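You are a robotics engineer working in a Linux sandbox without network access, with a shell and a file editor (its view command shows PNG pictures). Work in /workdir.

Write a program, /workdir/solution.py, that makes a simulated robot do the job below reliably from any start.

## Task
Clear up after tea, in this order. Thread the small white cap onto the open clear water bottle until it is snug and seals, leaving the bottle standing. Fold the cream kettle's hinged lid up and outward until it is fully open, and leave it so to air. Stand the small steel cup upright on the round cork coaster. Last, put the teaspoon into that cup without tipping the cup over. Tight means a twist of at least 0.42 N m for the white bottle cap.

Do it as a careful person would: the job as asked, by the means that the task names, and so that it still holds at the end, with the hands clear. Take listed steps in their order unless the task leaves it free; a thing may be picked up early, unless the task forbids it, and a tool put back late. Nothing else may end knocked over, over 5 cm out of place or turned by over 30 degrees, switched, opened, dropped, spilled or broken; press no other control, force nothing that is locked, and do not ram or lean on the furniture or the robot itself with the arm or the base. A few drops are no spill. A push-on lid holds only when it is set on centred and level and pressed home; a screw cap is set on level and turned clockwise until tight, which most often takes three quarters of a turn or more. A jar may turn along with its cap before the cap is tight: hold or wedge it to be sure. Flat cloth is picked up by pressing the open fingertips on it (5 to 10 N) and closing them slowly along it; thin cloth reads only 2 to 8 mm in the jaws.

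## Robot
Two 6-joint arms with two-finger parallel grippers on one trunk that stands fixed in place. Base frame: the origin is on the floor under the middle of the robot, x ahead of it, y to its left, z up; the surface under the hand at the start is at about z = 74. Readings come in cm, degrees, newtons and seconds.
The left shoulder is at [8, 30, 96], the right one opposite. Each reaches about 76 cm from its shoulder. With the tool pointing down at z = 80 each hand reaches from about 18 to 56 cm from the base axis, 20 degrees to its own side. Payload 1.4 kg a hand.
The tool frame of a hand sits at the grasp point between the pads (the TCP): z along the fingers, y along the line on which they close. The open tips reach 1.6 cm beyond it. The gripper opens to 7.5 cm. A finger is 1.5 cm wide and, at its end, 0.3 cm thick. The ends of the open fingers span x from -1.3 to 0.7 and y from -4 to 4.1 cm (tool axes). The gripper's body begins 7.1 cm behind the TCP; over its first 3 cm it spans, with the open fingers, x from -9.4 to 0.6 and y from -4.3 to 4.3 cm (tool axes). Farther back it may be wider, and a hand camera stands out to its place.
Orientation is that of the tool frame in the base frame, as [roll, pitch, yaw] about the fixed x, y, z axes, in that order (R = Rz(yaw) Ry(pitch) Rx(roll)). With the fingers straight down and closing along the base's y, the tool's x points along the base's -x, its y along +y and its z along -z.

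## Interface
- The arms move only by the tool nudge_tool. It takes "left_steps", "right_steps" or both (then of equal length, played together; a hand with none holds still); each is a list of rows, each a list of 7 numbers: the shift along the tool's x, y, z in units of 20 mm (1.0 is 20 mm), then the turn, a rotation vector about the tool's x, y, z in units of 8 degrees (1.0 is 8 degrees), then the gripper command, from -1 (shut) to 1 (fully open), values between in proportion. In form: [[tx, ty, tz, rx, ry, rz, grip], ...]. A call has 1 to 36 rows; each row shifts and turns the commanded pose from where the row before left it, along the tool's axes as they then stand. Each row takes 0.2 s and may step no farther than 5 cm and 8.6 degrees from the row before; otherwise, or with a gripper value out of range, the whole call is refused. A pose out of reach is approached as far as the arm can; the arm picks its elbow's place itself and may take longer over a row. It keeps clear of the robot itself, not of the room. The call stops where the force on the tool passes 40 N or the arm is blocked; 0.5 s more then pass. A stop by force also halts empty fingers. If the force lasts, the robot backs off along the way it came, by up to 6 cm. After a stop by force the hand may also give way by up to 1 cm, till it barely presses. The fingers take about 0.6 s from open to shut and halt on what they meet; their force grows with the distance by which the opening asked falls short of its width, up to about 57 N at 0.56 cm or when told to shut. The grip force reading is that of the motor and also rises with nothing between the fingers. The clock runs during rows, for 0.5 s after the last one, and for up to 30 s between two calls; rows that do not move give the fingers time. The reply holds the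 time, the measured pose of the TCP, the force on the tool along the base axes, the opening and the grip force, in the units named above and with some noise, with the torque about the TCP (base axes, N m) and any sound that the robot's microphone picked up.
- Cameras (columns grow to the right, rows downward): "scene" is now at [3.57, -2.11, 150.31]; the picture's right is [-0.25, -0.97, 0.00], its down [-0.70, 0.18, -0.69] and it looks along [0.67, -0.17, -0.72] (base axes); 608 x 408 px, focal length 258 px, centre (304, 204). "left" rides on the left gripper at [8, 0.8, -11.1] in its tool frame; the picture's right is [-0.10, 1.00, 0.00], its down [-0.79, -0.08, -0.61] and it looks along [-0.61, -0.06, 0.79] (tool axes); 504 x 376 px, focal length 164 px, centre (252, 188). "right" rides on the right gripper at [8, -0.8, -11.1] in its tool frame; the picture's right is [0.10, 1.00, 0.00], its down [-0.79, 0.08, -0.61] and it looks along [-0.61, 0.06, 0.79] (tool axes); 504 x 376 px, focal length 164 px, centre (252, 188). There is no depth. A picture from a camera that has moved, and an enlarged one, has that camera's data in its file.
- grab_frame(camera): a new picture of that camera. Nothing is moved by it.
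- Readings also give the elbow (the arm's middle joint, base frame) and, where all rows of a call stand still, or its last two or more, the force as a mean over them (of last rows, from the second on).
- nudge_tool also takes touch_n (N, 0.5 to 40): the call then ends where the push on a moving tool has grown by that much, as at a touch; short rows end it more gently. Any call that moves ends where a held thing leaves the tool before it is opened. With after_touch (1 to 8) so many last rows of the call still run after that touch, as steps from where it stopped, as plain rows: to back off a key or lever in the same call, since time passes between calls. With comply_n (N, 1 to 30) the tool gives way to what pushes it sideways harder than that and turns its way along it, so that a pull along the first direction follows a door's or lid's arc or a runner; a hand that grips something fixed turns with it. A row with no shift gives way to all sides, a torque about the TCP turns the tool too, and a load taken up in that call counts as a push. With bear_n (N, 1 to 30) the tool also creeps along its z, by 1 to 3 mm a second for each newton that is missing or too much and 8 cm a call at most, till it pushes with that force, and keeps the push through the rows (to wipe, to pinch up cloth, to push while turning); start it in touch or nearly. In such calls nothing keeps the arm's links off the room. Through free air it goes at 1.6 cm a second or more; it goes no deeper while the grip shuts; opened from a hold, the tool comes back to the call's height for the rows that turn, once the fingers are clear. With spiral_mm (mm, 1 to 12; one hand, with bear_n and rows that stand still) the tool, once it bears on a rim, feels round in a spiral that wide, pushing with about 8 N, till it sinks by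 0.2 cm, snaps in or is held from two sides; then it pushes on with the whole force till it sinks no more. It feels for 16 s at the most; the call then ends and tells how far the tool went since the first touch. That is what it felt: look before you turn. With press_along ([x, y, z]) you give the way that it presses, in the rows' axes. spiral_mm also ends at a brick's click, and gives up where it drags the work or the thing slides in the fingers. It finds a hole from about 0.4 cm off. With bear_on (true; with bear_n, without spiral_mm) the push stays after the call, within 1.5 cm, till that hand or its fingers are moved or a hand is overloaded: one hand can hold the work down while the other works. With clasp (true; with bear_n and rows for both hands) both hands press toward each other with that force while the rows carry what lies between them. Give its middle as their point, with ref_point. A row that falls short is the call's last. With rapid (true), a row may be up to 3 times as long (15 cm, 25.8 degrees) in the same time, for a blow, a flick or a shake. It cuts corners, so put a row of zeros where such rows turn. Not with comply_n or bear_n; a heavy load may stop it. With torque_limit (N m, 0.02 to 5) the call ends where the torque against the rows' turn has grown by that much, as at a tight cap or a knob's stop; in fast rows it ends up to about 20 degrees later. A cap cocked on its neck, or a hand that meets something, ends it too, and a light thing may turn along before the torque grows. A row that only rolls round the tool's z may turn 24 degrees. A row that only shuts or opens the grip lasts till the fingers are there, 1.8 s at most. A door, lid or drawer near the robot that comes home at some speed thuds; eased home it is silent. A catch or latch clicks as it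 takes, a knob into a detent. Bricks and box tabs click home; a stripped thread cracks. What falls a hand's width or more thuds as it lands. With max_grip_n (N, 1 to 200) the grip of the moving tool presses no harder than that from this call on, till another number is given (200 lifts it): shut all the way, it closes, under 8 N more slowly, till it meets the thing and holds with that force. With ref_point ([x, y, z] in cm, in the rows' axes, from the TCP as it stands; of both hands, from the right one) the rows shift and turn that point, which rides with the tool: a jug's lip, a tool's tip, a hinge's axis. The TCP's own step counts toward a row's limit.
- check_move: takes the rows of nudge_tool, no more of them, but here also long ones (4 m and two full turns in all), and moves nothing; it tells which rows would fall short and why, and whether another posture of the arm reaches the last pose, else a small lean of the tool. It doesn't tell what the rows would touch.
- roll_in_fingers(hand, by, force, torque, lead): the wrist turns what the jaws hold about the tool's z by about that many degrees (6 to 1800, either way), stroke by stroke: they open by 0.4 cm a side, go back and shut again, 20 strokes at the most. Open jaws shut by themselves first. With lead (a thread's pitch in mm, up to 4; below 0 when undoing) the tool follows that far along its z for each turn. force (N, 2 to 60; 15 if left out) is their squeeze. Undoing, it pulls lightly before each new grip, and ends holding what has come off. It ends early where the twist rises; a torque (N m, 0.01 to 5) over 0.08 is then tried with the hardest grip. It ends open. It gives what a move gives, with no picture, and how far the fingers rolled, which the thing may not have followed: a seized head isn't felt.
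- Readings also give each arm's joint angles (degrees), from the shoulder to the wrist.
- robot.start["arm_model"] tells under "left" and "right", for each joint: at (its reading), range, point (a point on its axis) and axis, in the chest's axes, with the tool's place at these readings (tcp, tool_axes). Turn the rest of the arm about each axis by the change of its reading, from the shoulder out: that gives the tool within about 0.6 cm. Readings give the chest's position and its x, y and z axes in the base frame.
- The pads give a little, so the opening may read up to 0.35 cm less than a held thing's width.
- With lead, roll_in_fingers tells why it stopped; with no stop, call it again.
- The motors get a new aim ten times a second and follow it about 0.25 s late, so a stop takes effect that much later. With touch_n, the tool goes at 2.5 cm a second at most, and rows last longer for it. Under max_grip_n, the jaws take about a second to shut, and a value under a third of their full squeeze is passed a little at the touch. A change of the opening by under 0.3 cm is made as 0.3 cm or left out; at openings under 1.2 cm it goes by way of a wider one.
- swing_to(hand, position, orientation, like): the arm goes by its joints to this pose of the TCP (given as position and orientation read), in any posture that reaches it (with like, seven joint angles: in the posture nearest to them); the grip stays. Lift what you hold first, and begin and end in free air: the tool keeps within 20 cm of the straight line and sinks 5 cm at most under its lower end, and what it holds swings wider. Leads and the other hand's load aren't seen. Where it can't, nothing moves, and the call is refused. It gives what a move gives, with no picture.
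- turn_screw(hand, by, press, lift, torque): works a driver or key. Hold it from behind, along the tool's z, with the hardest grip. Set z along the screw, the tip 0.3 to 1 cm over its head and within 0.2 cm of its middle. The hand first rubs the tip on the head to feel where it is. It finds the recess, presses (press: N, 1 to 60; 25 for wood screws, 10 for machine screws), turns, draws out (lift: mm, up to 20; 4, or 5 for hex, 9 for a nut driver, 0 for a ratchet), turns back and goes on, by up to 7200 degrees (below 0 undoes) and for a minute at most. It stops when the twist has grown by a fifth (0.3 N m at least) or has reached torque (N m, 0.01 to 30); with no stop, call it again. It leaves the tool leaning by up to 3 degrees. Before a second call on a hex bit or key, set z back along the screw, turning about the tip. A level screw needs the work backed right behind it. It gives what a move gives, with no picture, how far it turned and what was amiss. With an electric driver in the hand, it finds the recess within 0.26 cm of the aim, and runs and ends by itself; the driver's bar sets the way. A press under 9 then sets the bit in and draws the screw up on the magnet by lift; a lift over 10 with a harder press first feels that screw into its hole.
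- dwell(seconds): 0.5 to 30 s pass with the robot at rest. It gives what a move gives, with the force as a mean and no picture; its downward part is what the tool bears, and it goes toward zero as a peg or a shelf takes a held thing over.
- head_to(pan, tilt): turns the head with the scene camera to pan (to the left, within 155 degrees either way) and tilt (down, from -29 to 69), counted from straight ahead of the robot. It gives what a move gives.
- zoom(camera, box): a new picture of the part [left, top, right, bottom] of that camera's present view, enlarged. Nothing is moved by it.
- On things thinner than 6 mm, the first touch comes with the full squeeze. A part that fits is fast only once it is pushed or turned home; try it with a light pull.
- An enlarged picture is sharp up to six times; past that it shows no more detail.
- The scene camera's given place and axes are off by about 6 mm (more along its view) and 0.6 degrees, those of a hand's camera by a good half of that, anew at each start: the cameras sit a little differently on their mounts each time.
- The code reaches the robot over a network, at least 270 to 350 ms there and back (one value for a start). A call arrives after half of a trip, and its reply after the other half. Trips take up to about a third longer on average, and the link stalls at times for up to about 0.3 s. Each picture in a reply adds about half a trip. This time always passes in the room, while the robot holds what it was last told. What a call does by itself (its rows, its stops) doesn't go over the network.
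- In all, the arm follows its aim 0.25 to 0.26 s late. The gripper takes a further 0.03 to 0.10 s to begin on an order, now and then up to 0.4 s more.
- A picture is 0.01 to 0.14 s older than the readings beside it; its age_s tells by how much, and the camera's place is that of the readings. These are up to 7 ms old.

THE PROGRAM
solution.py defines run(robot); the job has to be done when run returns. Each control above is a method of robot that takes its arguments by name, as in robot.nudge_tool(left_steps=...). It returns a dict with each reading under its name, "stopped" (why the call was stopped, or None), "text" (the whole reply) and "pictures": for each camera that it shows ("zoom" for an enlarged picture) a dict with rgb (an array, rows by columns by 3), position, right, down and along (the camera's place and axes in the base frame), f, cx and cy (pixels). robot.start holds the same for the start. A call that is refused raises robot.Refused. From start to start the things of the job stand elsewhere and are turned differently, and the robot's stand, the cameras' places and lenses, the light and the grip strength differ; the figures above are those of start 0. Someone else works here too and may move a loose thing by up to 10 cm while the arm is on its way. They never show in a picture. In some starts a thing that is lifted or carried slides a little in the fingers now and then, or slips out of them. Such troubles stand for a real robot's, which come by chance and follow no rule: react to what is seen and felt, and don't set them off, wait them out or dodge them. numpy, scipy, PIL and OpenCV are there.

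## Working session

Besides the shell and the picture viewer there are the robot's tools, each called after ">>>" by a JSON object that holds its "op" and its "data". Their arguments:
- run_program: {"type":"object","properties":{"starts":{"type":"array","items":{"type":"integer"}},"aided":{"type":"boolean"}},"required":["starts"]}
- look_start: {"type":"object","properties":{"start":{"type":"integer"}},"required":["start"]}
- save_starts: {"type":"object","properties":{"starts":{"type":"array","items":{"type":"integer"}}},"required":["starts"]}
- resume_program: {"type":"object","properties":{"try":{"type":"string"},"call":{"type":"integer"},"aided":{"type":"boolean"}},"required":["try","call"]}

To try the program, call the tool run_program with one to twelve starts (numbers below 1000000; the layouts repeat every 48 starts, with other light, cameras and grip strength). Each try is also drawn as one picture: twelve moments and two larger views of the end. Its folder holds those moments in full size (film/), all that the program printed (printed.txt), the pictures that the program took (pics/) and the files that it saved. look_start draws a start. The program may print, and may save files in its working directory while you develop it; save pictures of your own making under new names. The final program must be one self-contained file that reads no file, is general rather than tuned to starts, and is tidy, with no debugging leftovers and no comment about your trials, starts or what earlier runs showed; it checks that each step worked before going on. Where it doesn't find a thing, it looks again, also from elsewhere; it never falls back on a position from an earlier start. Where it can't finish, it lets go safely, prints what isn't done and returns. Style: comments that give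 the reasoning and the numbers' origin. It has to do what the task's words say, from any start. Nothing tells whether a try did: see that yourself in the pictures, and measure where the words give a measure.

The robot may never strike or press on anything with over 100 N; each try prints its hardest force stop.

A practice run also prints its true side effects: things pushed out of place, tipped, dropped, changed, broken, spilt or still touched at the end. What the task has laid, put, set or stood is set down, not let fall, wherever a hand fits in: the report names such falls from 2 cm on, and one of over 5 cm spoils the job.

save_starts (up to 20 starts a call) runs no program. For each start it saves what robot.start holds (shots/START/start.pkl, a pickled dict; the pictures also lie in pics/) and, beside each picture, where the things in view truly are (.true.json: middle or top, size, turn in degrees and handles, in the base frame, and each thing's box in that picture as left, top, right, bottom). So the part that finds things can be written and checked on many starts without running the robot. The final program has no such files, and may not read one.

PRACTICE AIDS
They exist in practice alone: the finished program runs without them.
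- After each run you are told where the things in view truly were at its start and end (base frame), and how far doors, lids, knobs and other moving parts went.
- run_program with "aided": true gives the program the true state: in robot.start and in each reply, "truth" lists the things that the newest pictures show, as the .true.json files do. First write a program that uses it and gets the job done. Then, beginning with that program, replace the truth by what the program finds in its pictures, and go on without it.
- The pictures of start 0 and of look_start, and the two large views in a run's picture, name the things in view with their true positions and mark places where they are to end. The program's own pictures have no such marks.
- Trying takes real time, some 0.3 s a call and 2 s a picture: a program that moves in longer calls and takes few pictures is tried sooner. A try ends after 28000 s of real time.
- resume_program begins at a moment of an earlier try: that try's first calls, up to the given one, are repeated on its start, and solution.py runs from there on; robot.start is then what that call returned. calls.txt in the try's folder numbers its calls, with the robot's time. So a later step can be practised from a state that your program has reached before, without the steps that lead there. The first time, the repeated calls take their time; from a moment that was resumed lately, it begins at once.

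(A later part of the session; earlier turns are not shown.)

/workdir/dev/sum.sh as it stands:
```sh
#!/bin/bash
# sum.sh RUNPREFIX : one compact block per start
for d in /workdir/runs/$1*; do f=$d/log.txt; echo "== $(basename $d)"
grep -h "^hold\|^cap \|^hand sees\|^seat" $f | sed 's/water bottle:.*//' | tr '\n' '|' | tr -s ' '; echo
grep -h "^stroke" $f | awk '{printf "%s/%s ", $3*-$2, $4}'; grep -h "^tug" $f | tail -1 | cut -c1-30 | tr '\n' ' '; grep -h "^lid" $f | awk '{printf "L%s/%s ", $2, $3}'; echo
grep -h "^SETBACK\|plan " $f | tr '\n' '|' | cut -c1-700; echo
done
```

```bash
cd /workdir && cat dev/src/60_rig.py dev/src/65_find.py dev/src/68_carry.py
```

```text
# ---------------------------------------------------------------------------- the whole robot

class Rig:
    """The robot, its calibration and what it knows of the table."""

    def __init__(self, robot):
        self.robot, self.readings = robot, robot.start
        self.things = {}  # where each thing that stands free was last seen
        self.cap = "off"  # then "on" the bottle's neck, then "tight"
        self.cap_turn = 0.0  # how far it has been screwed on
        self.arms = {hand: Arm(self, hand) for hand in SIDE}
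        self.head_error = np.zeros(6)
        self.whole = {}  # the newest whole picture of each camera
        self.chart = None

    def call(self, name, **arguments):
        try:
            reply = getattr(self.robot, name)(**arguments)
        except self.robot.Refused as refusal:
            raise Setback(f"the robot refused {name}: {refusal}") from refusal
        if "left_position" in reply:
            self.readings = reply
        return reply

    def picture(self, camera, box=None):
        """A new view with its true pose, and with the arms masked."""
        if box is None:
            view = self.whole[camera] = View(self.call("grab_frame", camera=camera)["pictures"][camera])
        else:
            view = View(self.call("zoom", camera=camera, box=[float(edge) for edge in box])["pictures"]["zoom"])
            view.wood_tint = view.wood_tint if view.wood_seen else self.whole[camera].wood_tint
        if camera == "scene":
            view.pose = view.given.corrected(self.head_error)
        else:
            view.pose = self.arms[camera].camera(self.arms[camera].q)
        for hand, arm in self.arms.items():
            view.hide_hand(arm.pose, arm.gap)
            if hand != camera:
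                view.hide_balls(*arm.balls())
        return view

    def close_up(self, camera, points, margin=1.0):
        """A view enlarged so that it holds the points with `margin` cm to spare."""
        whole = self.whole[camera]
        pose = whole.pose if camera == "scene" else self.arms[camera].camera(self.arms[camera].q)
        points = np.reshape(points, (-1, 3))
        pixels = whole.project(points, pose)
        spare = margin * whole.f / max(((points - pose.p) @ pose.R[:, 2]).min(), 5)
        low, high = pixels.min(0) - spare, pixels.max(0) + spare
        size = whole.size * np.clip(((high - low) / whole.size).max(), 1 / 6, 1)
        corner = np.clip((low + high - size) / 2, 0, whole.size - size)
        return self.picture(camera, [*corner, *(corner + size)])

    def sight(self, arm, rough=False):
        """A whole picture from a free hand, whose grain also refines that arm's calibration."""
        view = self.picture(arm.hand)
        found = register(self.chart, view, rough)
        if found and (rough or np.linalg.norm(view.pose.error_to(found[0])[:3]) < 1.5):
            some = np.linspace(0, len(found[1]) - 1, min(40, len(found[1]) // 2)).astype(int)
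            arm.sightings.append((arm.q, found[1][some], found[2][some]))
            arm.refit()
            view.pose = arm.camera(arm.q)
        return view

    def draw_chart(self, views):
        """Merges the grain in the head's views; sharper views count more."""
        layers = [(*grain(view), view.f ** 2) for view in views]
        weight = sum(shown * sharp for _, shown, sharp in layers)
        merged = sum(streaks * shown * sharp for streaks, shown, sharp in layers) / (weight + 1)
        self.chart = merged.astype(np.float32), (weight > 0).astype(np.float32)

    def calibrate(self):
        """Finds the errors of both arms and of the head's camera.

        The table's grain is the target: the head charts it, and the hands look at it from postures
        that work all joints. These lie above the bottle's height and short of the kettle.
        """
        for arm in self.arms.values():
            arm.sightings.clear()
            arm.slide(arm.pose.shifted((98 - arm.pose.p[2]) * UP))
            arm.park()
        self.call("head_to", pan=0, tilt=55)
        self.picture("scene")
        views = [self.close_up("scene", [[18, y, TABLE], [18, y + 45, TABLE], [80, y + 22, TABLE]]) for y in (-45, 0)]
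        self.draw_chart(views)
        for hand, arm in self.arms.items():
            side = SIDE[hand]
            self.sight(arm, rough=True)
            for x, y, z, heading, lean, bank in ((36, 24, 98, 65, 0, 0), (45, 22, 101, -5, 42, 0),
                                                 (43, 2, 100, -35, 22, 0), (30, 4, 98, -60, 5, 20),
                                                 (34, 16, 98, -100, 0, 0), (26, 24, 98, -20, 5, -22)):
                arm.travel(Pose([x, y * side, z], aim(heading * side, lean, bank * side)))
                self.sight(arm, rough=True)
            arm.park()
            if len(arm.sightings) < 3:
                raise Setback(f"the {hand} hand's camera shows too little of the table")
        head, arms = views[0].pose, list(self.arms.values())

        def ground(head_error):
            """Where charted points truly lie, if the head's camera is off by so much."""
            return lambda points: on_table(head.corrected(head_error), (points - head.p) @ head.R)

        def misses(x):
            parts = [x[:6] / 0.6]
            for arm, errors in zip(arms, x[6:].reshape(2, -1)):
                parts += arm.grain_misses(errors, ground(x[:6])) + [(errors - ERROR_USUAL) / ERROR_SPREAD]
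            return np.concatenate(parts)

        x = least_squares(misses, np.concatenate([np.zeros(6)] + [arm.errors for arm in arms]), max_nfev=10).x
        for arm, errors in zip(arms, x[6:].reshape(2, -1)):
            arm.errors = errors
            arm.sightings = [(q, rays, ground(x[:6])(points)) for q, rays, points in arm.sightings]
        self.head_error = x[:6]
        for view in views + [self.whole["scene"]]:
            view.pose = view.given.corrected(self.head_error)
        self.draw_chart(views)


    def mask_things(self, view, name, place=None):
        """Masks the loads and the other things; with a `place`, only things that may stand before it."""
        for other_name, other in self.things.items():
            away = np.linalg.norm((other.p - view.pose.p)[:2])
            before = place is None or (other_name != "coaster" and away < np.linalg.norm((place - view.pose.p)[:2]) + 3)
            if other_name != name and before:
                other.hide(view)
        for arm in self.arms.values():
            if arm.load:
                balls = arm.load.balls()
                view.hide_balls(arm.pose.at(balls[:, :3]), balls[:, 3])

    def look(self, name, camera="scene", guess=None, **how):
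        """Fits a thing anew in a close-up of the place where it was, or where it is guessed to be."""
        thing = guess or self.things[name]
        view = self.close_up(camera, thing.points(), 2.0)
        self.mask_things(view, name, thing.p)
        return thing.fitted(view, **how)

    def search(self, name, camera="scene"):
        """Searches all of the table that a camera shows. True if the thing is found; it is then noted."""
        if camera == "scene":
            view = self.close_up(camera, [[18, -40, TABLE], [18, 40, TABLE], [80, 0, TABLE + 23]])
        else:
            view = self.picture(camera)
        self.mask_things(view, name)
        spots = CHART[::2, ::2].reshape(-1, 3)
        spots = spots[(np.hypot(spots[:, 0], spots[:, 1]) < 86) & (np.abs(spots[:, 1]) < 52)]
        for guess in scan(view, SHAPES[name], spots):
            thing = self.look(name, camera, guess) if guess.fit > 0.3 else guess
            # A find takes more proof than a thing in its old place; the spoon's handle alone looks like any strip.
            if thing.fit > 0.7 and thing.shown > (0.8 if name == "spoon" else 0.25):
                log("found", name, camera, thing.p, thing.fit, thing.shown, tr(NAMES[name]))
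                self.things[name] = thing
                return True
        return False

    def spot(self, name, camera="scene"):
        """Looks for a thing where it was and, if it is gone, all over the table. True if its place is known.

        A thing that is merely hidden counts as still there. One that is gone stays noted as an
        obstacle, but unconfirmed.
        """
        if camera != "scene":
            self.sight(self.arms[camera])
        if name in self.things:
            before, now = self.things[name], self.look(name, camera)
            log("spot", name, camera, now.p, now.fit, now.shown, tr(NAMES[name]))
            if now.is_there:
                self.things[name] = now
            elif now.is_gone:
                self.things[name] = Thing(before.shape, before.pose)
        return self.is_known(name) or self.search(name, camera)

    def is_known(self, name):
        return name in self.things and self.things[name].is_there

    def locate(self, name):
        """Where a thing is. If the head doesn't find it, the arms make way, and then look themselves."""
        free = [arm for arm in self.arms.values() if not arm.engaged]
        seen = self.is_known(name)
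        if not seen:
            for arm in free:
                arm.park()
            seen = self.spot(name)
        for x, y, z, heading, lean in ((45, 32, 101, -10, 42), (48, 8, 103, -25, 42), (32, 15, 100, -40, 15)):
            for arm in free:
                lookout = Pose([x, y * SIDE[arm.hand], z], aim(heading * SIDE[arm.hand], lean))
                if not seen and arm.margin(lookout) > 1:
                    arm.travel(lookout)
                    seen = self.spot(name, arm.hand)
                    arm.park()
        if not seen:
            self.things.pop(name, None)
            raise Setback(f"the {name} isn't to be seen")
        return self.things[name]

    def survey(self):
        """Brings the places of all known things up to date, as far as the head sees them."""
        for name in list(self.things):
            self.spot(name)


# ---------------------------------------------------------------------------- taking and carrying

TIP = np.array([-0.3, 0.0, 1.1])  # the middle of the pads' last centimetre, in tool axes


def best_of(margin, cost, what, least=0.3):
    """The candidate with the best trade of margin (up to 2 cm) against cost."""
    score = np.where(margin > least, np.minimum(margin, 2.0) - cost, -np.inf)
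    if not np.isfinite(score.max()):
        raise Setback(f"there is no safe way to {what}")
    return score.argmax()


def pinch(point, heading, lean, bank=0.0):
    """The pose whose fingers straddle `point` and reach down to its height, no lower."""
    angle = np.radians(lean)
    above = 0.5 * np.cos(angle) + 1.0 * np.abs(np.sin(angle))  # from TIP to the ends' lowest corner
    return placing(TIP, point + np.asarray(above)[..., None] * UP, aim(heading, lean, bank))


def look_again(rig, name, cameras, **how):
    """The move, as a pose, that a thing has made since it was last seen, by the first camera that shows its place.

    More than a nudge calls for a new plan.
    """
    before = rig.things[name]
    for camera in cameras:
        if camera != "scene":
            rig.sight(rig.arms[camera])
        now = rig.look(name, camera, **how)
        log("again", name, camera, before.p, now.p, now.fit, now.shown, tr(NAMES[name]))
        if now.is_gone or (now.is_there and before.pose.distance(now.pose, per_degree=0.15) > 1.5):
            rig.spot(name, camera)
            raise Setback(f"the {name} isn't where it was")
        if now.is_there:
            rig.things[name] = now
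            break
    return rig.things[name].pose @ before.pose.inverse()


def take(rig, arm, name, grip, gap, widths, squeeze):
    """Picks a thing up from above, watching it on the way down. Held, it keeps the jaws between `widths`."""
    arm.jaws(gap)
    arm.travel(grip.shifted(6 * UP))
    grip = look_again(rig, name, [arm.hand, "scene"]) @ grip
    arm.reach(grip.shifted(2.6 * UP), within=0.2)  # the fingertips are just above even the cup's rim
    grip = look_again(rig, name, [arm.hand]) @ grip
    arm.engaged = True
    arm.reach(grip, step=0.6)
    arm.jaws(0, squeeze)
    if not widths[0] < arm.gap < widths[1]:
        raise Setback(f"the {name} isn't between the fingers")
    home = rig.things.pop(name).pose
    arm.load = Load(name, arm.pose.inverse() @ home, home, arm.gap)
    arm.slide(arm.pose.shifted(3 * UP), step=0.8)
    see_load(rig, arm)


def see_load(rig, arm):
    """Sees how the load has slid or swung between the pads, and notes that."""
    load, tool = arm.load, arm.pose
    pose = tool @ load.held
    x, y, z = tool.R.T
    swing = np.r_[np.radians(np.cross(y, pose.p - tool.at(TIP))), y]
    swing *= load.shape is not CAP  # its outline hardly shows a swing, and the neck will level it
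    ways = np.array([0.5 * np.r_[x, 0, 0, 0], 0.15 * np.r_[y, 0, 0, 0], 0.5 * np.r_[z, 0, 0, 0], 5 * swing])
    view = rig.close_up(arm.hand, Thing(load.shape, pose).points(), 2.0)
    fits = [Thing(load.shape, pose.shifted(-drop * UP)).fitted(view, ways, 0.6, any_edge=True) for drop in (0, 0.8)]
    now = fits[1] if fits[1].fit > fits[0].fit + 0.1 else fits[0]
    log("in hand", load.name, arm.gap, [round(f.fit, 2) for f in fits], now.shown, load.held.error_to(tool.inverse() @ now.pose), now.p, tr(NAMES[load.name]))
    if now.fit > 0.75:
        load.held = tool.inverse() @ now.pose


def set_down(rig, arm, place):
    """Lowers the load from just above a place till it stands there, and lets go."""
    load = arm.load
    end = place @ load.held.inverse()
    arm.reach(end.shifted(1.0 * UP))
    arm.slide(end.shifted(-0.4 * UP), step=0.3)  # the soft joints make some 4 N of the 4 mm
    arm.withdraw(min(arm.gap + 2.4, OPEN))
    rig.things[load.name] = Thing(load.shape, place)


def put_back(rig, arm):
    """Sets the load down where it was taken or, if something has come to stand there, near by."""
    load = arm.load
    dx, dy = grid(range(-12, 13, 2), range(-12, 13, 2))
    places = Pose(load.home.p * [1, 1, 0] + np.column_stack([dx, dy, 0 * dx + TABLE]), about(2, 0 * dx) @ load.home.R)
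    posts = [post for thing in rig.things.values() for post in thing.posts()]
    free = np.min([gap_to_posts(places.at([x, 0, 0]), posts) - radius for x, radius, _ in load.shape.posts], 0)
    above = (places @ load.held.inverse()).shifted(3 * UP)
    k = best_of(np.minimum(free, arm.margin(above)), 0.3 * np.hypot(dx, dy), f"put the {load.name} back")
    arm.travel(above[k])
    see_load(rig, arm)
    set_down(rig, arm, places[k])


def clear_hands(rig):
    """Puts back what a hand carries, lets go of what it holds, and parks both arms."""
    for arm in rig.arms.values():
        if arm.load:
            put_back(rig, arm)
        if arm.engaged:
            arm.withdraw(min(arm.gap + 2.4, OPEN))
    for arm in rig.arms.values():
        arm.park()
```

```bash
cd /workdir && cat dev/src/70_bottle.py dev/src/75_kettle.py
```

```text
# ---------------------------------------------------------------------------- step 1: the cap

CAP_LEANS = np.arange(0, 56, 5.0)
CAP_WIDTHS = (4.0, 4.5)  # the opening reads 4.2 on the cap, and less on the bare neck
CAP_GAP = 5.6  # the jaws' opening when they pass round the cap
CAP_TWIST = 0.72  # N m: the 0.42 that are asked, up to 0.15 of joint friction in the reading, and as much to spare


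def on_cap(rig, heading, lean):
    """The left hand's grip on the cap while that is on the neck."""
    return pinch(rig.things["bottle"].p + CAP_SEAT * UP, heading, lean)


def plan_sweeps(rig, holder):
    """For each of CAP_LEANS, the first and last heading of the left hand's widest sweep round the neck."""
    headings = np.arange(120, -150, -5.0)
    lean, heading = grid(CAP_LEANS, headings)
    poses = on_cap(rig, heading, lean)
    margins = [rig.arms["left"].margin(poses.shifted(up * UP), gap=CAP_GAP, but=["bottle", "cap"], other_arm=holder)
               for up in (-0.3, 3.2)]
    sweeps = np.zeros((len(CAP_LEANS), 2))
    for k, free in enumerate((np.minimum(*margins) > 0.5).reshape(len(CAP_LEANS), -1)):
        runs = np.flatnonzero(np.diff(np.r_[0, free, 0])).reshape(-1, 2)
        if len(runs):
            first, end = runs[np.diff(runs).argmax()]
            spare = max(0, end - first - 25) // 2  # 120 degrees are enough
            sweeps[k] = headings[first + spare], headings[end - 1 - spare]
    return sweeps


def plan_cap(rig, holder):
    """The cost of the best way to take the cap and turn it, and that way: heading, lean, first and last heading.

    The hand keeps its lean from the table to the neck, which keeps the cap level. A sweep has to
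    exceed the 20 degrees or so by which the arm winds up against a tight cap.
    """
    heading, lean = grid(range(-120, 121, 10), CAP_LEANS)
    first, last = np.resize(plan_sweeps(rig, holder), (len(lean), 2)).T
    margin = 2.0 * (first - last >= 35)
    if rig.cap == "off":
        grips = pinch(rig.things["cap"].p + 0.2 * UP, heading, lean)
        for up in (0, 6):
            margin = np.minimum(margin, rig.arms["left"].margin(grips.shifted(up * UP), gap=6.5, but=["cap"],
                                                                touch=["table"], other_arm=holder))
    cost = 0.015 * lean + 100 / np.maximum(first - last, 1) + 0.002 * np.abs(heading)
    cost = np.where(margin > 0.3, cost - margin, np.inf)
    return cost.min(), np.column_stack([heading, lean, first, last])[cost.argmin()]


def plan_hold(rig):
    """The right hand's grip on the bottle that leaves the left one the most room, and the left one's way.

    The hand lies nearly level: steeper, its body would meet the bottle. Its camera then hangs
    below it, which keeps the grip high, just under the bottle's shoulder.
    """
    arm = rig.arms["right"]
    heading, lean, spare = grid(range(-10, 130, 8), (79, 85, 91), (1.0, 1.8))
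    height = 10.7 * np.sin(np.radians(lean)) - 11.9 * np.cos(np.radians(lean)) + spare
    grips = placing([-0.3, 0, 0.7], rig.things["bottle"].p + height[:, None] * UP, aim(heading, lean))
    margin = np.minimum.reduce([arm.margin(grips.shifted(-back * level(heading)), gap=OPEN, but=but)
                                for back, but in ((0, ["bottle"]), (3.5, ["bottle"]), (7, []))])
    cost, cap_ways = np.full(len(margin), np.inf), {}
    for k in np.flatnonzero(margin > 0.3):
        cost[k], cap_ways[k] = plan_cap(rig, arm.balls(arm.joints(grips[k]), gap=6.7))
    k = best_of(np.minimum(margin, 1.2), cost, "hold the bottle and cap it")
    log("hold", heading[k], lean[k], height[k].round(1), margin[k].round(2), cost[k].round(2), "cap", cap_ways[k])
    return grips[k], cap_ways[k]


def hold_bottle(rig, grip):
    """Takes the bottle by its body where it stands, so that it can't turn with the cap.

    The open jaws pass it with 3 mm a side. The calibration is less sure than that for a level hand,
    so the last word on the grip is with the hand's own camera.
    """
    arm, ahead = rig.arms["right"], level(heading_of(grip.R))
    arm.jaws(OPEN)
    arm.travel(grip.shifted(-7 * ahead))
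    grip = grip.shifted(look_again(rig, "bottle", ["scene"]).p)
    arm.reach(grip.shifted(-4 * ahead))
    rig.picture("right")
    axes = np.array([ahead, np.cross(UP, ahead), UP])
    ways = np.block([[axes * [[1], [1], [0.7]], 0 * axes], [0 * axes[:2], 1.5 * axes[:2]]])
    seen = rig.look("bottle", "right", ways=ways, reach=0.8, any_edge=True)
    log("hand sees bottle", axes @ (seen.pose.at(11 * UP) - rig.things["bottle"].pose.at(11 * UP)), turn_of(seen.pose.R @ rig.things["bottle"].pose.R.T), seen.fit, seen.shown, tr("water bottle"))
    if seen.is_there:
        grip = seen.pose @ rig.things["bottle"].pose.inverse() @ grip
        arm.reach(grip.shifted(-4 * ahead))
    elif np.linalg.norm(look_again(rig, "bottle", ["scene"]).p) > 0.3:
        raise Setback("the bottle isn't before the fingers")
    arm.engaged = True
    arm.reach(grip, step=0.6, within=0.2)
    arm.jaws(0, squeeze=40)
    if arm.gap < 6.2:
        raise Setback("the bottle isn't between the fingers")
    # The grip shifts and tilts the bottle a little; it is the neck's place that counts from here on.
    now = rig.look("bottle", ways=np.diag([0.5, 0.5, 0, 1.0, 1.0, 0]))
    log("held bottle", rig.things["bottle"].p, now.pose.at([0, 0, BOTTLE_HEIGHT]), now.fit, now.shown, tr("water bottle"))
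    if now.is_there and now.fit > 0.8:
        rig.things["bottle"].pose = Pose([*now.pose.at([0, 0, BOTTLE_HEIGHT])[:2], TABLE], np.eye(3))


def set_cap_on(rig, heading, lean, first):
    """Brings the cap onto the neck. It has about 1 mm of play, so it is twisted and circled till it drops."""
    arm, mouth = rig.arms["left"], rig.things["bottle"].p + BOTTLE_HEIGHT * UP
    take(rig, arm, "cap", pinch(rig.things["cap"].p + 0.2 * UP, heading, lean), 6.5, CAP_WIDTHS, squeeze=45)
    arm.travel(arm.load.upright(mouth + 2 * UP, first))
    see_load(rig, arm)
    arm.reach(arm.load.upright(mouth + 0.5 * UP, first), within=0.12)
    arm.slide(arm.load.upright(mouth - 1.3 * UP, first), step=0.3)
    for radius in (0.2, 0.4, 0.6, None):
        log("seat", radius, arm.pose.at(arm.load.held.p) - mouth)
        if arm.pose.at(arm.load.held.p)[2] < mouth[2] - 0.5:
            break
        if radius is None:
            arm.slide(arm.pose.shifted(2 * UP))
            raise Setback("the cap doesn't go over the neck")
        arm.slide(*[arm.load.upright(mouth - 1.3 * UP + radius * level(angle), first - 12 + 12 * level(1.5 * angle)[0])
                    for angle in range(0, 481, 20)], step=0.3)
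    arm.load, rig.cap, rig.cap_turn = None, "on", 0.0
    rig.things["bottle"].shape = CAPPED_BOTTLE
    arm.let_go(CAP_GAP)


def stroke(rig, lean, start, end):
    """Takes the cap at the heading `start` and turns it toward `end`. Returns the turn, and whether it got tight.

    The twist rises by up to 0.1 N m a degree once the cap is home, and from about 1.1 N m the cap would roll
    out of the fingers. So it is read after each piece of the stroke, and the pieces shrink as it nears its mark.
    """
    arm = rig.arms["left"]

    def sweep(start, end, step):
        return arm.joints(on_cap(rig, np.linspace(start, end, int(abs(end - start) / step) + 2), lean))[1:]

    arm.glide(sweep(heading_of(arm.pose.R), start, 6))
    arm.reach(on_cap(rig, start, lean))
    arm.jaws(0, squeeze=45)
    if arm.gap < CAP_WIDTHS[0]:
        rig.cap = "off"
        raise Setback("the cap isn't on the neck")
    way, heading, twist = np.sign(end - start), start, 0.0
    push = [0, 0, -3, 0, 0, 0] if way < 0 else None  # 3 N help the thread to take
    while (end - heading) * way > 1 and twist < CAP_TWIST + 0.15 * (way > 0):
        piece = way * min(max((CAP_TWIST + 0.2 - twist) / 0.1, 2), abs(end - heading))
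        if arm.follow(sweep(heading, heading + piece, 3), push=push):
            raise Setback("the left hand lost its hold on the cap")
        heading, twist = heading + piece, -way * arm.torque[2]
    turn = abs(wrap(heading_of(arm.pose.R) - start))
    log("stroke", way, turn, twist, arm.pose.p - on_cap(rig, heading_of(arm.pose.R), lean).p, arm.gap, tr("water bottle", "white bottle cap"))
    arm.let_go(CAP_GAP)
    return turn, twist >= CAP_TWIST


def tighten(rig, lean, first, last):
    """Turns the cap clockwise till it is tight. One high twist may be a snag, so a new grip has to meet it at once, too."""
    was_tight = False
    while rig.cap_turn < 900:
        turn, is_tight = stroke(rig, lean, first, last)
        if is_tight and was_tight and turn < 35:
            return
        rig.cap_turn, was_tight = rig.cap_turn + turn, is_tight
    rig.cap_turn = 0.0
    raise Setback("the cap turns without getting tight")


def cap_bottle(rig):
    """The right hand holds the bottle; the left one sets the cap on and screws it tight."""
    arm = rig.arms["left"]
    rig.locate("bottle")
    if rig.cap == "off":
        try:
            rig.locate("cap")
        except Setback:
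            rig.cap = "on"  # having slipped, it may lie on the neck; the fingers will tell
            raise
    grip, (heading, lean, first, last) = plan_hold(rig)
    hold_bottle(rig, grip)
    if rig.cap == "off":
        set_cap_on(rig, heading, lean, first)
    else:
        arm.jaws(CAP_GAP)
        arm.travel(on_cap(rig, first, lean).shifted(3.2 * UP))
        arm.engaged = True
    # The thread is some 450 degrees long. A cap that jams much sooner may sit cocked, and is started anew.
    tighten(rig, lean, first, last)
    if rig.cap_turn < 400:
        for _ in range(int(rig.cap_turn / (first - last)) + 2):
            stroke(rig, lean, last, first)
        rig.cap_turn = 0.0
        tighten(rig, lean, first, last)
    rig.cap = "tight"
    arm.withdraw()


def is_capped(rig):
    """The cap was felt to be tight, and the bottle is seen standing."""
    return rig.cap == "tight" and rig.locate("bottle").is_there


# ---------------------------------------------------------------------------- step 2: the kettle

LID_OPEN = 82.0
RIM = 19.6  # the height of the spout's rim
LID_PLATE = np.maximum(ring(5.7, 0, -6.2), [-10.5, -9, 0])  # in the lid's frame: a disc with a straight front edge
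LOWER_FACE, TIP_TOP = np.array([0.65, 0, 0.3]), np.array([-0.8, 0, 1.6])  # on the shut fingers, in tool axes


def lid_frame(kettle, angle):
    """The lid's frame, with its origin on the hinge."""
    return kettle.pose @ Pose(HINGE, about(1, angle))


def on_knob(kettle, heading, lean, angle=0.0):
    """The grip on the knob at a lid angle. The knob pivots between the pads, so the hand keeps its lean."""
    lid = lid_frame(kettle, angle)
    return placing([-0.5, 0, 0.3], lid.at(KNOB - HINGE + 0.1 * UP), lid.R @ aim(heading, lean) @ about(1, -angle))


def on_spout(kettle, side, heading, lean):
    """Shut fingers that lie across the rim of the spout's left or right wall, clear of the lid."""
    return kettle.pose @ placing(LOWER_FACE, [-6.9, 1.7 * side, RIM], aim(heading, lean))


def under_lid(kettle, side, heading, lean, depth):
    """Shut fingers that reach in over the rim, `depth` past the lid's front edge."""
    return kettle.pose @ placing(TIP_TOP, [-3.6, 2.6 * side, RIM + 2.3] + depth * level(heading), aim(heading, lean))


def on_underside(kettle, side, heading, lean, angle):
    """Shut fingers whose tips touch the lid's underside at a lid angle."""
    return placing(TIP_TOP, lid_frame(kettle, angle).at([-7.0, 1.5 * side, -1.05]), kettle.pose.R @ aim(heading, lean))


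def plan_lid(rig):
    """The hand that works the lid, and heading and lean for each of the two hands' parts."""
    kettle = rig.things["kettle"]
    arm = min(rig.arms.values(), key=lambda arm: np.linalg.norm(kettle.p - ARM_BASE[arm.hand]))
    helper, side = rig.arms[OTHER[arm.hand]], SIDE[arm.hand]
    far = (np.full((1, 3), 1e3), np.zeros(1))

    def choose(who, poses, gap, cost, other_arms, what, leans=range(58, 92, 4)):
        heading, lean = grid(-SIDE[who.hand] * np.arange(-20, 76, 5.0), leans)
        way = poses(heading, lean)
        margin = np.min([who.margin(pose, gap=gap, touch=["kettle"], other_arm=other)
                         for pose in way for other in other_arms], 0)
        stretch = np.max([ramp(who.joints(pose)[:, 2], ELBOW_STRAIGHT + 35, ELBOW_STRAIGHT) for pose in way], 0)
        k = best_of(margin, cost(heading, lean) + 2 * stretch, what)
        log(what, who.hand, heading[k], lean[k], margin[k].round(2))
        return heading[k], lean[k]

    knob = choose(arm, lambda h, l: [on_knob(kettle, h, l, a) for a in (0, 30)], 5.0,
                  lambda h, l: 0.03 * np.abs(l - 70) + 0.02 * np.abs(h + 25 * side), [far], "take the knob")
    holding = [arm.balls(arm.joints(on_knob(kettle, *knob, a)), gap=2.3) for a in (0, 28)]
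    press = choose(helper, lambda h, l: [on_spout(kettle, -side, h, l)], 0.0,
                   lambda h, l: 0.02 * np.abs(l - 78) + 0.01 * np.abs(h - 45 * side), holding[:1], "press")
    prop = choose(helper, lambda h, l: [under_lid(kettle, -side, h, l, d) for d in (-2, 2)], 0.0,
                  lambda h, l: 0.03 * np.abs(l - 86) + 0.01 * np.abs(h - 40 * side), holding[1:], "prop")
    push = choose(arm, lambda h, l: [under_lid(kettle, side, h, l, 2)] + [on_underside(kettle, side, h, l, a) for a in (50, 90)],
                  0.0, lambda h, l: 0.03 * np.abs(l - 82) + 0.01 * np.abs(h + 25 * side), [far], "push", range(78, 92, 4))
    return arm, helper, knob, press, prop, push


def tug_lid(arm, helper, knob, spout):
    """Frees the lid from its catch, which may take more than the kettle weighs: the helper holds the kettle down.

    The arm is a soft spring out here, and a steady pull would fling it up when the catch gives.
    So it tugs, a little harder each time, and falls back to 3 N. True if the lid came up.
    With the kettle's own 15 N, a press of 17 N outweighs any catch; much more would count as a blocked arm.
    """
    q, helper_q = arm.joints(knob), helper.joints(spout)
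    height, press = arm.pose.p[2], 0.0

    def press_with(force):
        steps = int(abs(force - press) / 1.5) + 2
        if helper.send([helper.pushing(helper_q, -f * UP) for f in np.linspace(press, force, steps)[1:]]):
            raise Setback("the kettle can't be held down")
        return force

    for pull in np.arange(6, 33, 2.0):
        press = press_with(min(0.8 * pull, 17.0))
        tug = np.r_[np.linspace(3, pull, 5)[1:], np.linspace(pull, 3, 4)[1:]]
        stopped = arm.send([arm.pushing(q, f * UP) for f in tug], rapid=True)
        log("tug", pull, arm.pose.p[2] - height, arm.gap, stopped)
        if stopped or arm.gap < 1.5:
            raise Setback("the knob slipped from the fingers")
        if arm.pose.p[2] > height + 1.8:
            break
    press_with(0.0)
    helper.slide(spout.shifted(0.8 * UP))
    return arm.pose.p[2] > height + 1.0


def lift_lid(rig, arm, helper, knob, press, prop):
    """Lifts the lid by its knob till the helper's fingers fit under it, and leaves it lying on them."""
    side = SIDE[arm.hand]
    grip = on_knob(rig.things["kettle"], *knob)
    arm.jaws(5.0)
    arm.travel(grip.shifted(UP - 4 * grip.R[:, 2]))
    look_again(rig, "kettle", ["scene"], ways=SHIFTED)  # the hand hides the handle, which shows the turn
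    kettle = rig.things["kettle"]
    grip, spout = on_knob(kettle, *knob), on_spout(kettle, -side, *press)
    arm.engaged = True
    arm.reach(grip, step=0.6, within=0.25)
    arm.jaws(0, squeeze=200)
    if not 1.7 < arm.gap < 2.8:
        raise Setback("the knob isn't between the fingers")
    helper.jaws(0)
    helper.travel(spout.shifted(1.5 * UP - 4 * spout.R[:, 2]))
    helper.engaged = True
    helper.reach(spout.shifted(0.6 * UP), step=0.6, within=0.25)
    if not tug_lid(arm, helper, grip, spout):
        raise Setback("the kettle's lid doesn't give")
    arm.slide(*[on_knob(kettle, *knob, angle) for angle in (20, 24, 28)], step=0.6)
    helper.reach(under_lid(kettle, -side, *prop, -2.5), within=0.3)
    helper.slide(under_lid(kettle, -side, *prop, 2), step=0.6)
    arm.withdraw(5.0)


def see_lid(rig):
    """The lid's angle, by the dark plate that the head sees above a raised lid's hinge; 0 if there is none."""
    kettle = rig.locate("kettle")
    view = rig.close_up("scene", kettle.pose.at(lathe((8, 18), (8, 32))))
    (angles, turns), scores = grid(range(62, 92, 2), range(-6, 7, 2)), []  # the work may have turned the kettle a little
    for angle, turn in zip(angles, turns):
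        lid = lid_frame(kettle, angle).swung(kettle.p, about(2, turn))
        points, normals = outline(view, [lid.at(LID_PLATE)], 0.3)
        inside, outside = (sample(view.tint[..., 2], view.project(points + way * normals)) for way in (-0.3, 0.3))
        scores.append(ramp(outside - inside, 0, 0.6).mean())
    log("lid", angles[np.argmax(scores)], max(scores), tr("kettle", "kettle lid"))
    return angles[np.argmax(scores)] * (max(scores) > 0.5)  # a raised lid scores about 0.9, a shut one 0.2


def open_kettle(rig):
    """One hand lifts the lid by its knob, the other props it, and the first pushes it up from below.

    The hand can't follow the knob all the way: it ends up behind the lid, out of reach. Short of
    about 70 degrees the lid would fall shut again.
    """
    rig.spot("kettle")
    is_shut = see_lid(rig) == 0
    arm, helper, knob, press, prop, push = plan_lid(rig)
    if is_shut:
        lift_lid(rig, arm, helper, knob, press, prop)
    kettle, side = rig.things["kettle"], SIDE[arm.hand]
    arm.jaws(0)
    (arm.reach if is_shut else arm.travel)(under_lid(kettle, side, *push, -3.5))
    arm.engaged = True
    arm.slide(under_lid(kettle, side, *push, 2), step=0.6)
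    if is_shut:
        helper.withdraw()
    kettle.shape = OPEN_KETTLE
    # The 5 degrees past the lid's stop are taken up by the soft joints.
    arm.slide(*[on_underside(kettle, side, *push, angle) for angle in np.linspace(40, LID_OPEN + 5, 12)], step=0.6)
    arm.withdraw()


def is_open(rig):
    seen_open = see_lid(rig) >= LID_OPEN - 6  # the sight is good to some 3 degrees
    rig.things["kettle"].shape = OPEN_KETTLE if seen_open else KETTLE
    return seen_open
```

```bash
cd /workdir && cat dev/src/80_cup.py dev/src/85_run.py dev/src/90_debug.py; dev/sum.sh 034
```

```text
# ---------------------------------------------------------------------------- step 3: the cup

WALL_RADIUS, WALL_FLARE = 3.55, 5.0  # of the cup's wall, 2 cm under its rim
THIN = (0.25, 1.3)  # the opening reads 0.5 to 0.75 on the cup's wall and on the spoon's handle


def on_wall(place, heading, lean, side):
    """The grip on the left or right wall of a cup that stands at `place`; the jaws don't span the whole cup.

    They reach 2.2 cm down the wall, where the pads' middle is 0.6 cm off that of their ends.
    """
    aside = WALL_RADIUS * np.asarray(side)[..., None] * level(heading + 90)
    return pinch(place + aside - 0.6 * level(heading) + (CUP_HEIGHT - 2.2) * UP, heading, lean, -side * WALL_FLARE)


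def plan_cup(rig):
    """The arm and its grip on the cup, and the turn to give the cup on its way to the coaster."""
    cup, goal = rig.things["cup"].p, rig.things["coaster"].p + COASTER_HEIGHT * UP
    heading, lean, side, turn = grid(range(-120, 121, 15), range(0, 46, 5), (-1, 1), range(-90, 91, 15))
    grips, ends = on_wall(cup, heading, lean, side), on_wall(goal, heading + turn, lean, side)
    arms = list(rig.arms.values())
    margin = np.array([np.min([arm.margin(poses.shifted(up * UP), gap=3.0, but=["cup"])
                               for poses in (grips, ends) for up in (0, 6)], 0) for arm in arms])
    cost = 0.03 * lean + 0.003 * (np.abs(turn) + np.abs(heading))
    which, k = np.unravel_index(best_of(margin, cost, "take the cup to the coaster"), margin.shape)
    log("cup plan", arms[which].hand, heading[k], lean[k], side[k], turn[k], margin[which, k])
    return arms[which], grips[k], turn[k]


def stand_cup(rig):
    """Carries the cup by its wall, a few centimetres over the table, and sets it on the coaster's middle."""
    arm, grip, turn = plan_cup(rig)
    take(rig, arm, "cup", grip, 3.0, THIN, squeeze=25)
    goal = Pose(rig.things["coaster"].p + COASTER_HEIGHT * UP, about(2, turn) @ arm.load.home.R)
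    arm.travel((goal @ arm.load.held.inverse()).shifted(3 * UP))
    goal = goal.shifted(look_again(rig, "coaster", [arm.hand, "scene"]).p)
    see_load(rig, arm)
    set_down(rig, arm, goal)
    rig.spot("cup", arm.hand)


def is_on_coaster(rig):
    """The cup's rim is seen level, and its foot (3.1 in radius) lies well within the coaster (5.0)."""
    return np.linalg.norm((rig.locate("cup").p - rig.locate("coaster").p)[:2]) < 1.5


# ---------------------------------------------------------------------------- step 4: the spoon

SPOON_GRIP, SPOON_TIP = np.array([-3.2, 0, 0.1]), np.array([7.0, 0, 1.2])
SPOON_SLOPE = 44.0  # a little steeper than it comes to rest, from the bottom's corner over the rim
# At rest it slopes by 40 degrees, and only its handle shows. The origin is under the middle of the cup.
SPOON_AT_REST = placing([0, 0, 0.7], [-2.95, 0, 4.85], about(1, 40))
LEANING_SPOON = Shape("other", [SPOON_AT_REST.at(SPOON.pieces[0]), SPOON_AT_REST.at(mirrored([-4, 0.42, 0.6], [-0.8, 0.32, 0.9]))],
                      [(-5.0, 1.5, 7.5), (-7.5, 1.5, 9.6)], is_round=False, any_edge=True)


def in_cup(cup, heading):
    """The spoon in the cup, bowl first, half a centimetre short of resting there."""
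    return placing(SPOON_TIP, cup.p + 2.2 * level(heading) + 0.8 * UP, about(2, heading) @ about(1, SPOON_SLOPE))


def plan_spoon(rig):
    """The arm and its grip across the spoon's handle, and the heading that the spoon gets in the cup."""
    spoon, cup = rig.things["spoon"], rig.things["cup"]
    about_face, lean, heading = grid((0, 180), range(-40, 46, 5), range(-180, 180, 15))
    on_handle = pinch(SPOON_GRIP, about_face, lean)
    grips, ends = spoon.pose @ on_handle, in_cup(cup, heading) @ on_handle
    arms = list(rig.arms.values())
    margin = np.array([np.min([arm.margin(poses.shifted(up * UP), gap=3.0, but=["spoon"], touch=["table", touched])
                               for poses, touched in ((grips, "coaster"), (ends, "cup")) for up in (0, 6)], 0)
                       for arm in arms])
    cost = np.array([0.03 * np.abs(lean) + 0.003 * np.abs(arm.joints(grips) - arm.joints(ends)).max(-1) for arm in arms])
    which, k = np.unravel_index(best_of(margin, cost, "take the spoon to the cup"), margin.shape)
    log("spoon plan", arms[which].hand, about_face[k], lean[k], heading[k], margin[which, k])
    return arms[which], grips[k], heading[k]


def put_spoon(rig):
    """Lowers the spoon over the middle of the cup and lays it against the rim, so that it has no way to fall."""
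    arm, grip, heading = plan_spoon(rig)
    take(rig, arm, "spoon", grip, 3.0, THIN, squeeze=25)
    back = 2 * UP - 1.5 * level(heading)
    arm.travel((in_cup(rig.things["cup"], heading) @ arm.load.held.inverse()).shifted(back + 4 * UP))
    look_again(rig, "cup", [arm.hand, "scene"])
    see_load(rig, arm)
    end = in_cup(rig.things["cup"], heading) @ arm.load.held.inverse()
    arm.reach(end.shifted(back), step=0.8, within=0.2)
    arm.slide(end, step=0.3)
    arm.withdraw(2.5)
    rig.things["spoon"] = Thing(LEANING_SPOON, Pose(rig.things["cup"].p, about(2, heading)))


def see_handle(rig, cup):
    """The spoon's handle where it leans out over the cup's rim, on whichever side; None if there is none."""
    view = rig.close_up("scene", cup.pose.at(lathe((9, 4), (9, 11))))

    def score(handle):
        points, normals = outline(view, handle.pieces(), 0.25)
        return handle.fit * sample(view.colours["other"], view.project(points - 0.25 * normals)).mean()

    handle = max((Thing(LEANING_SPOON, Pose(cup.p, about(2, heading))).fitted(view, np.diag([0.8, 0.8, 0.3, 3, 3, 10]), 0.6)
                  for heading in range(0, 360, 5)), key=score)
    log("handle", bearing(handle.pose.R[:, 0]), score(handle), handle.shown, tr("teaspoon"))
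    return handle if score(handle) > 0.83 else None  # a handle scores about 0.95, other edges up to 0.75


def is_in_cup(rig):
    """The spoon's handle is seen leaning out of the cup. If not, the spoon has to be found on the table."""
    cup, spoon = rig.locate("cup"), rig.things.get("spoon")
    if rig.is_known("spoon") and spoon.shape is SPOON and spoon.shown > 0.8:
        return False
    handle = see_handle(rig, cup)
    if handle:
        rig.things["spoon"] = handle
        return True
    if spoon and spoon.shape is LEANING_SPOON:
        del rig.things["spoon"]
    rig.locate("spoon")
    return False

# ---------------------------------------------------------------------------- the job

Step = namedtuple("Step", "name do holds")
STEPS = (Step("screw the cap onto the bottle", cap_bottle, is_capped),
         Step("open the kettle's lid", open_kettle, is_open),
         Step("stand the cup on the coaster", stand_cup, is_on_coaster),
         Step("put the spoon into the cup", put_spoon, is_in_cup))
ROUNDS = 16  # one for each step, one for the last check, and the rest for setbacks


def get_bearings(rig):
    """Calibrates and finds all things, as they are in the way of the steps that don't need them."""
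    rig.calibrate()
    for name in SHAPES:
        with suppress(Setback):
            rig.locate(name)


def recover(rig):
    """Lets what may have fallen come to rest, and sees what has changed before the arms move."""
    rig.call("dwell", seconds=1.0)
    rig.survey()


def give_up(rig):
    """Clears the hands. A load that can't be put back is lowered till it meets something."""
    with suppress(Setback):
        clear_hands(rig)
    for arm in rig.arms.values():
        with suppress(Setback):
            if arm.load:
                arm.slide(arm.pose.shifted((TABLE - arm.pose.p[2]) * UP), step=0.5, touch_n=10)
            if arm.engaged:
                arm.withdraw(min(arm.gap + 2.4, OPEN))


def run(robot):
    """In each round the hands are cleared, the steps are checked in order, and the first that doesn't hold is done."""
    rig = Rig(robot)
    to_do, troubled = STEPS, False
    for rounds_left in reversed(range(ROUNDS)):
        try:
            if not rig.things:
                get_bearings(rig)
            elif troubled:
                recover(rig)
            troubled = False
            clear_hands(rig)
            rig.survey()
            to_do = list(STEPS)
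            while to_do and to_do[0].holds(rig):
                to_do.pop(0)
            if not to_do:
                print("All is done.")
                return
            if rounds_left:
                log("STEP", to_do[0].name)
                to_do[0].do(rig)
        except Setback as setback:
            print(f"Setback: {setback}.")
            log("SETBACK", setback)
            troubled = True
    give_up(rig)
    print(f"Not done: {'; '.join(step.name for step in to_do)}.")

# ---- dev only
import pickle as _pk, time as _time
_LOG = open('log.txt', 'w'); _REC = []; _TRUTH = {}; _STATE = {'n': 0, 'rig': None}
np.set_printoptions(suppress=True, linewidth=170, precision=2)
def log(*a): print(*[round(float(x), 2) if isinstance(x, (float, np.floating)) else x for x in a], file=_LOG, flush=True)
_call, _picture, _init = Rig.call, Rig.picture, Rig.__init__
def _dinit(self, robot):
    _STATE['rig'] = self
    for t in robot.start.get('truth', []): _TRUTH[t['name']] = t
    _init(self, robot)
def _dcall(self, name, **k):
    r = _call(self, name, **k); _STATE['n'] += 1
    for t in r.get('truth', []): _TRUTH[t['name']] = t
    if 'left_position' in r:
        for h in ('left', 'right'):
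            if h + '_steps' in k or k.get('hand') == h:
                extra = '|'.join(l for l in r['text'].split('\n') if not l.startswith(('left_', 'right_', 'chest', 'head', 'time', 'left joints', 'right joints')))
                P = self.arms[h].pose
                log(f"  #{_STATE['n']} {r['time_s']} {h[0]} n={len(k.get(h + '_steps', []))}", P.p, 'F', r[h + '_force'], 'T', r[h + '_ft_torque'], 'g', r[h + '_finger_gap'], r[h + '_finger_force'], {a: b for a, b in k.items() if not a.endswith('_steps')} or '', extra[:330])
    return r
def _dpicture(self, camera, box=None):
    v = _picture(self, camera, box)
    import sys
    fr = sys._getframe(1); names = []
    while fr and len(names) < 6: names.append(fr.f_code.co_name); fr = fr.f_back
    _close()
    _REC.append(dict(n=_STATE['n'], cam=camera, view=v, by=names, truth=dict(_TRUTH), zoom=box is not None,
                     arms={h: (a.pose.p, a.pose.R, a.gap, a.q) for h, a in self.arms.items()}))
    return v
def _close():
    if _REC and 'view' in _REC[-1]:
        d = _REC[-1]; v = d.pop('view')
        d.update(f=v.f, centre=v.centre, pose=(v.pose.p, v.pose.R), given=(v.given.p, v.given.R), wood=v.wood_tint, seen=cv2.imencode('.png', np.uint8(v.seen))[1])
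Rig.call, Rig.picture, Rig.__init__ = _dcall, _dpicture, _dinit
_fitted=Thing.fitted
def _dfitted(self,v,*a,**k):
    t=_fitted(self,v,*a,**k); d=_REC[-1]
    if d.get('view') is v and t.fit > d.get('fit', -1) + 0.1:
        p,n,o,_=t.edges(v,0.25,k.get('any_edge',False) or t.shape.any_edge); d['draw']=(v.project(p),v.project((p+n*o[:,None])[o<9])); d['note']=f'{t.fit:.2f} {t.shown:.2f}'; d['thing']=(t.p,t.pose.R); d['fit']=t.fit; d['guess']=(self.p,self.pose.R)
        d['name']=[n for n,s in SHAPES.items() if s is t.shape or (n=='kettle' and t.shape is OPEN_KETTLE) or (n=='spoon' and t.shape is LEANING_SPOON) or (n=='bottle' and t.shape is CAPPED_BOTTLE)][0]
    return t
Thing.fitted=_dfitted
def dump():
    _close(); rig = _STATE['rig']
    _pk.dump(dict(rec=_REC, errors={h: a.errors for h, a in rig.arms.items()}, head=rig.head_error, chart=rig.chart and [np.float16(c) for c in rig.chart]), open('rec.pkl', 'wb'))
def tr(*names): return ' '.join(f"{n}:{_TRUTH[n]['centre']} y{_TRUTH[n].get('yaw')} t{_TRUTH[n].get('tilt')}" for n in names if n in _TRUTH)
NAMES={'kettle':'kettle','bottle':'water bottle','coaster':'coaster','cup':'steel cup','spoon':'teaspoon','cap':'white bottle cap'}
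_run = run
def run(robot):
    try: _run(robot)
    finally: dump()
== 034_start15
hold 30.0 91.0 12.7 1.49 1.04 cap [-50. 25. 5. -90.]|hand sees bottle [-0.27 -0.38 0.24] [-0.34 -0.24 0. ] 0.73 0.83 |seat 0.2 [ 0.41 -0.01 -0.9 ]|
94.88/0.09 94.24/0.11 94.13/0.1 94.8/0.0 68.31/0.74 5.1/0.86 tug 24.0 4.19 2.17 None L78.0/0.23 L78.0/0.23 L84.0/0.44 L84.0/0.45 L84.0/0.74 L84.0/0.72 L84.0/0.73 L84.0/0.73 
SETBACK the knob isn't between the fingers|cup plan right 30.0 0.0 1.0 0.0 2.85|SETBACK the cup isn't where it was|cup plan right 45.0 0.0 1.0 0.0 2.85|spoon plan right 0.0 0.0 -60.0 2.55|

== 034_start17
hold 102.0 85.0 11.4 0.97 -1.12 cap [ 0. 5. -15. -140.]|hand sees bottle [-0.37 0.68 0.13] [ 0.18 -0.13 0. ] 0.88 0.57 |seat 0.2 [ 0.03 -0.06 -0.12]|seat 0.4 [ 0.03 0.1 -0.82]|
124.86/0.12 124.16/0.12 124.12/0.11 70.51/0.75 4.1/0.79 tug 16.0 3.24 2.21 None L62.0/0.22 L62.0/0.22 L86.0/0.55 L86.0/0.55 L86.0/0.55 
cup plan right -45.0 0.0 -1.0 0.0 2.85|spoon plan right 0.0 0.0 120.0 2.55|

== 034_start18
hold 102.0 91.0 12.7 1.47 0.17 cap [-80. 45. 30. -90.]|hand sees bottle [-0.38 0.33 0.33] [0.38 0. 0. ] 0.77 0.68 |hold 102.0 91.0 12.7 1.44 0.25 cap [-80. 45. 30. -90.]|hand sees bottle [-0.25 0.37 0.29] [ 0.34 -0.16 0. ] 0.72 0.7 |seat 0.2 [0.42 0.06 0.01]|seat 0.4 [1.04 0.19 0.1 ]|seat 0.6 [1. 0.28 0.07]|seat None [0.86 0.45 0.08]|hold 102.0 91.0 12.7 1.36 0.81 cap [-70. 45. 30. -90.]|hand sees bottle [-0.5 0.3 0.36] [ 0.72 -0.1 0. ] 0.74 0.7 |seat 0.2 [0.52 0.08 0.31]|seat 0.4 [0.89 0.08 0.33]|seat 0.6 [0.87 0.24 0.33]|seat None [0.72 0.46 0.33]|hold 102.0 91.0 12.7 1.34 0.24 cap [-80. 45. 30. -90.]|hand sees bottle [-0.43 0.29 0.37] [ 0.32 -0.22 0. ] 0.75 0.69 |seat 0.2 [0.3 0.02 0.1 ]|seat 0.4 [-0.21 -0.59 -0.85]|
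119.81/0.07 119.75/0.03 119.8/0.09 87.42/0.74 6.39/0.85 tug 24.0 3.38 2.16 None L62.0/0.25 L62.0/0.26 L82.0/0.91 L82.0/0.91 L82.0/0.92 
SETBACK the cap isn't where it was|SETBACK the cap doesn't go over the neck|SETBACK the cap doesn't go over the neck|cup plan right -45.0 0.0 -1.0 0.0 2.85|spoon plan right 180.0 0.0 150.0 3.1|

== 034_start19
hold 78.0 91.0 12.7 1.04 -0.83 cap [ 0. 20. 30. -85.]|hand sees bottle [-0.13 0.09 0.01] [-0.3 0.21 -0. ] 0.54 0.79 |seat 0.2 [ 0.1 -0.2 -0.02]|seat 0.4 [ 0.39 0.01 -0.04]|seat 0.6 [-0.57 0.32 -0.9 ]|
114.4/0.09 114.09/0.1 114.45/0.08 104.22/0.75 4.99/0.74 tug 24.0 5.48 2.16 None L68.0/0.23 L68.0/0.23 L82.0/0.91 L82.0/0.91 L82.0/0.91 
cup plan right 0.0 0.0 1.0 75.0 2.42|spoon plan right 180.0 0.0 -105.0 1.55|

== 034_start20
hold 70.0 85.0 11.4 0.95 -0.3 cap [ 0. 30. -20. -100.]|hand sees bottle [-0.05 0.45 0.39] [-1.1 0.19 -0. ] 0.84 1.0 |seat 0.2 [ 0.13 -0. -0.89]|
79.37/0.11 79.93/0.1 79.36/0.11 79.26/0.08 79.47/0.08 48.48/0.72 4.71/0.87 tug 24.0 4.84 2.16 None L70.0/0.15 L70.0/0.15 L82.0/0.87 L82.0/0.89 L82.0/0.87 
cup plan right -45.0 0.0 -1.0 0.0 2.71|spoon plan right 180.0 0.0 120.0 2.52|

== 034_start21
hold 86.0 91.0 12.7 1.38 -1.0 cap [ 10. 10. 30. -90.]|hand sees bottle [-0.57 -0. -0.07] [ 0.41 -0.25 -0. ] 0.59 0.64 |seat 0.2 [-0.07 0.1 -0.75]|
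119.72/0.15 119.25/0.11 118.96/0.1 84.15/0.77 4.68/0.87 tug 24.0 3.93 2.23 None L76.0/0.24 L76.0/0.24 L84.0/0.89 L84.0/0.89 L84.0/0.91 
cup plan right -60.0 0.0 -1.0 15.0 2.85|spoon plan right 180.0 0.0 -105.0 2.11|
```

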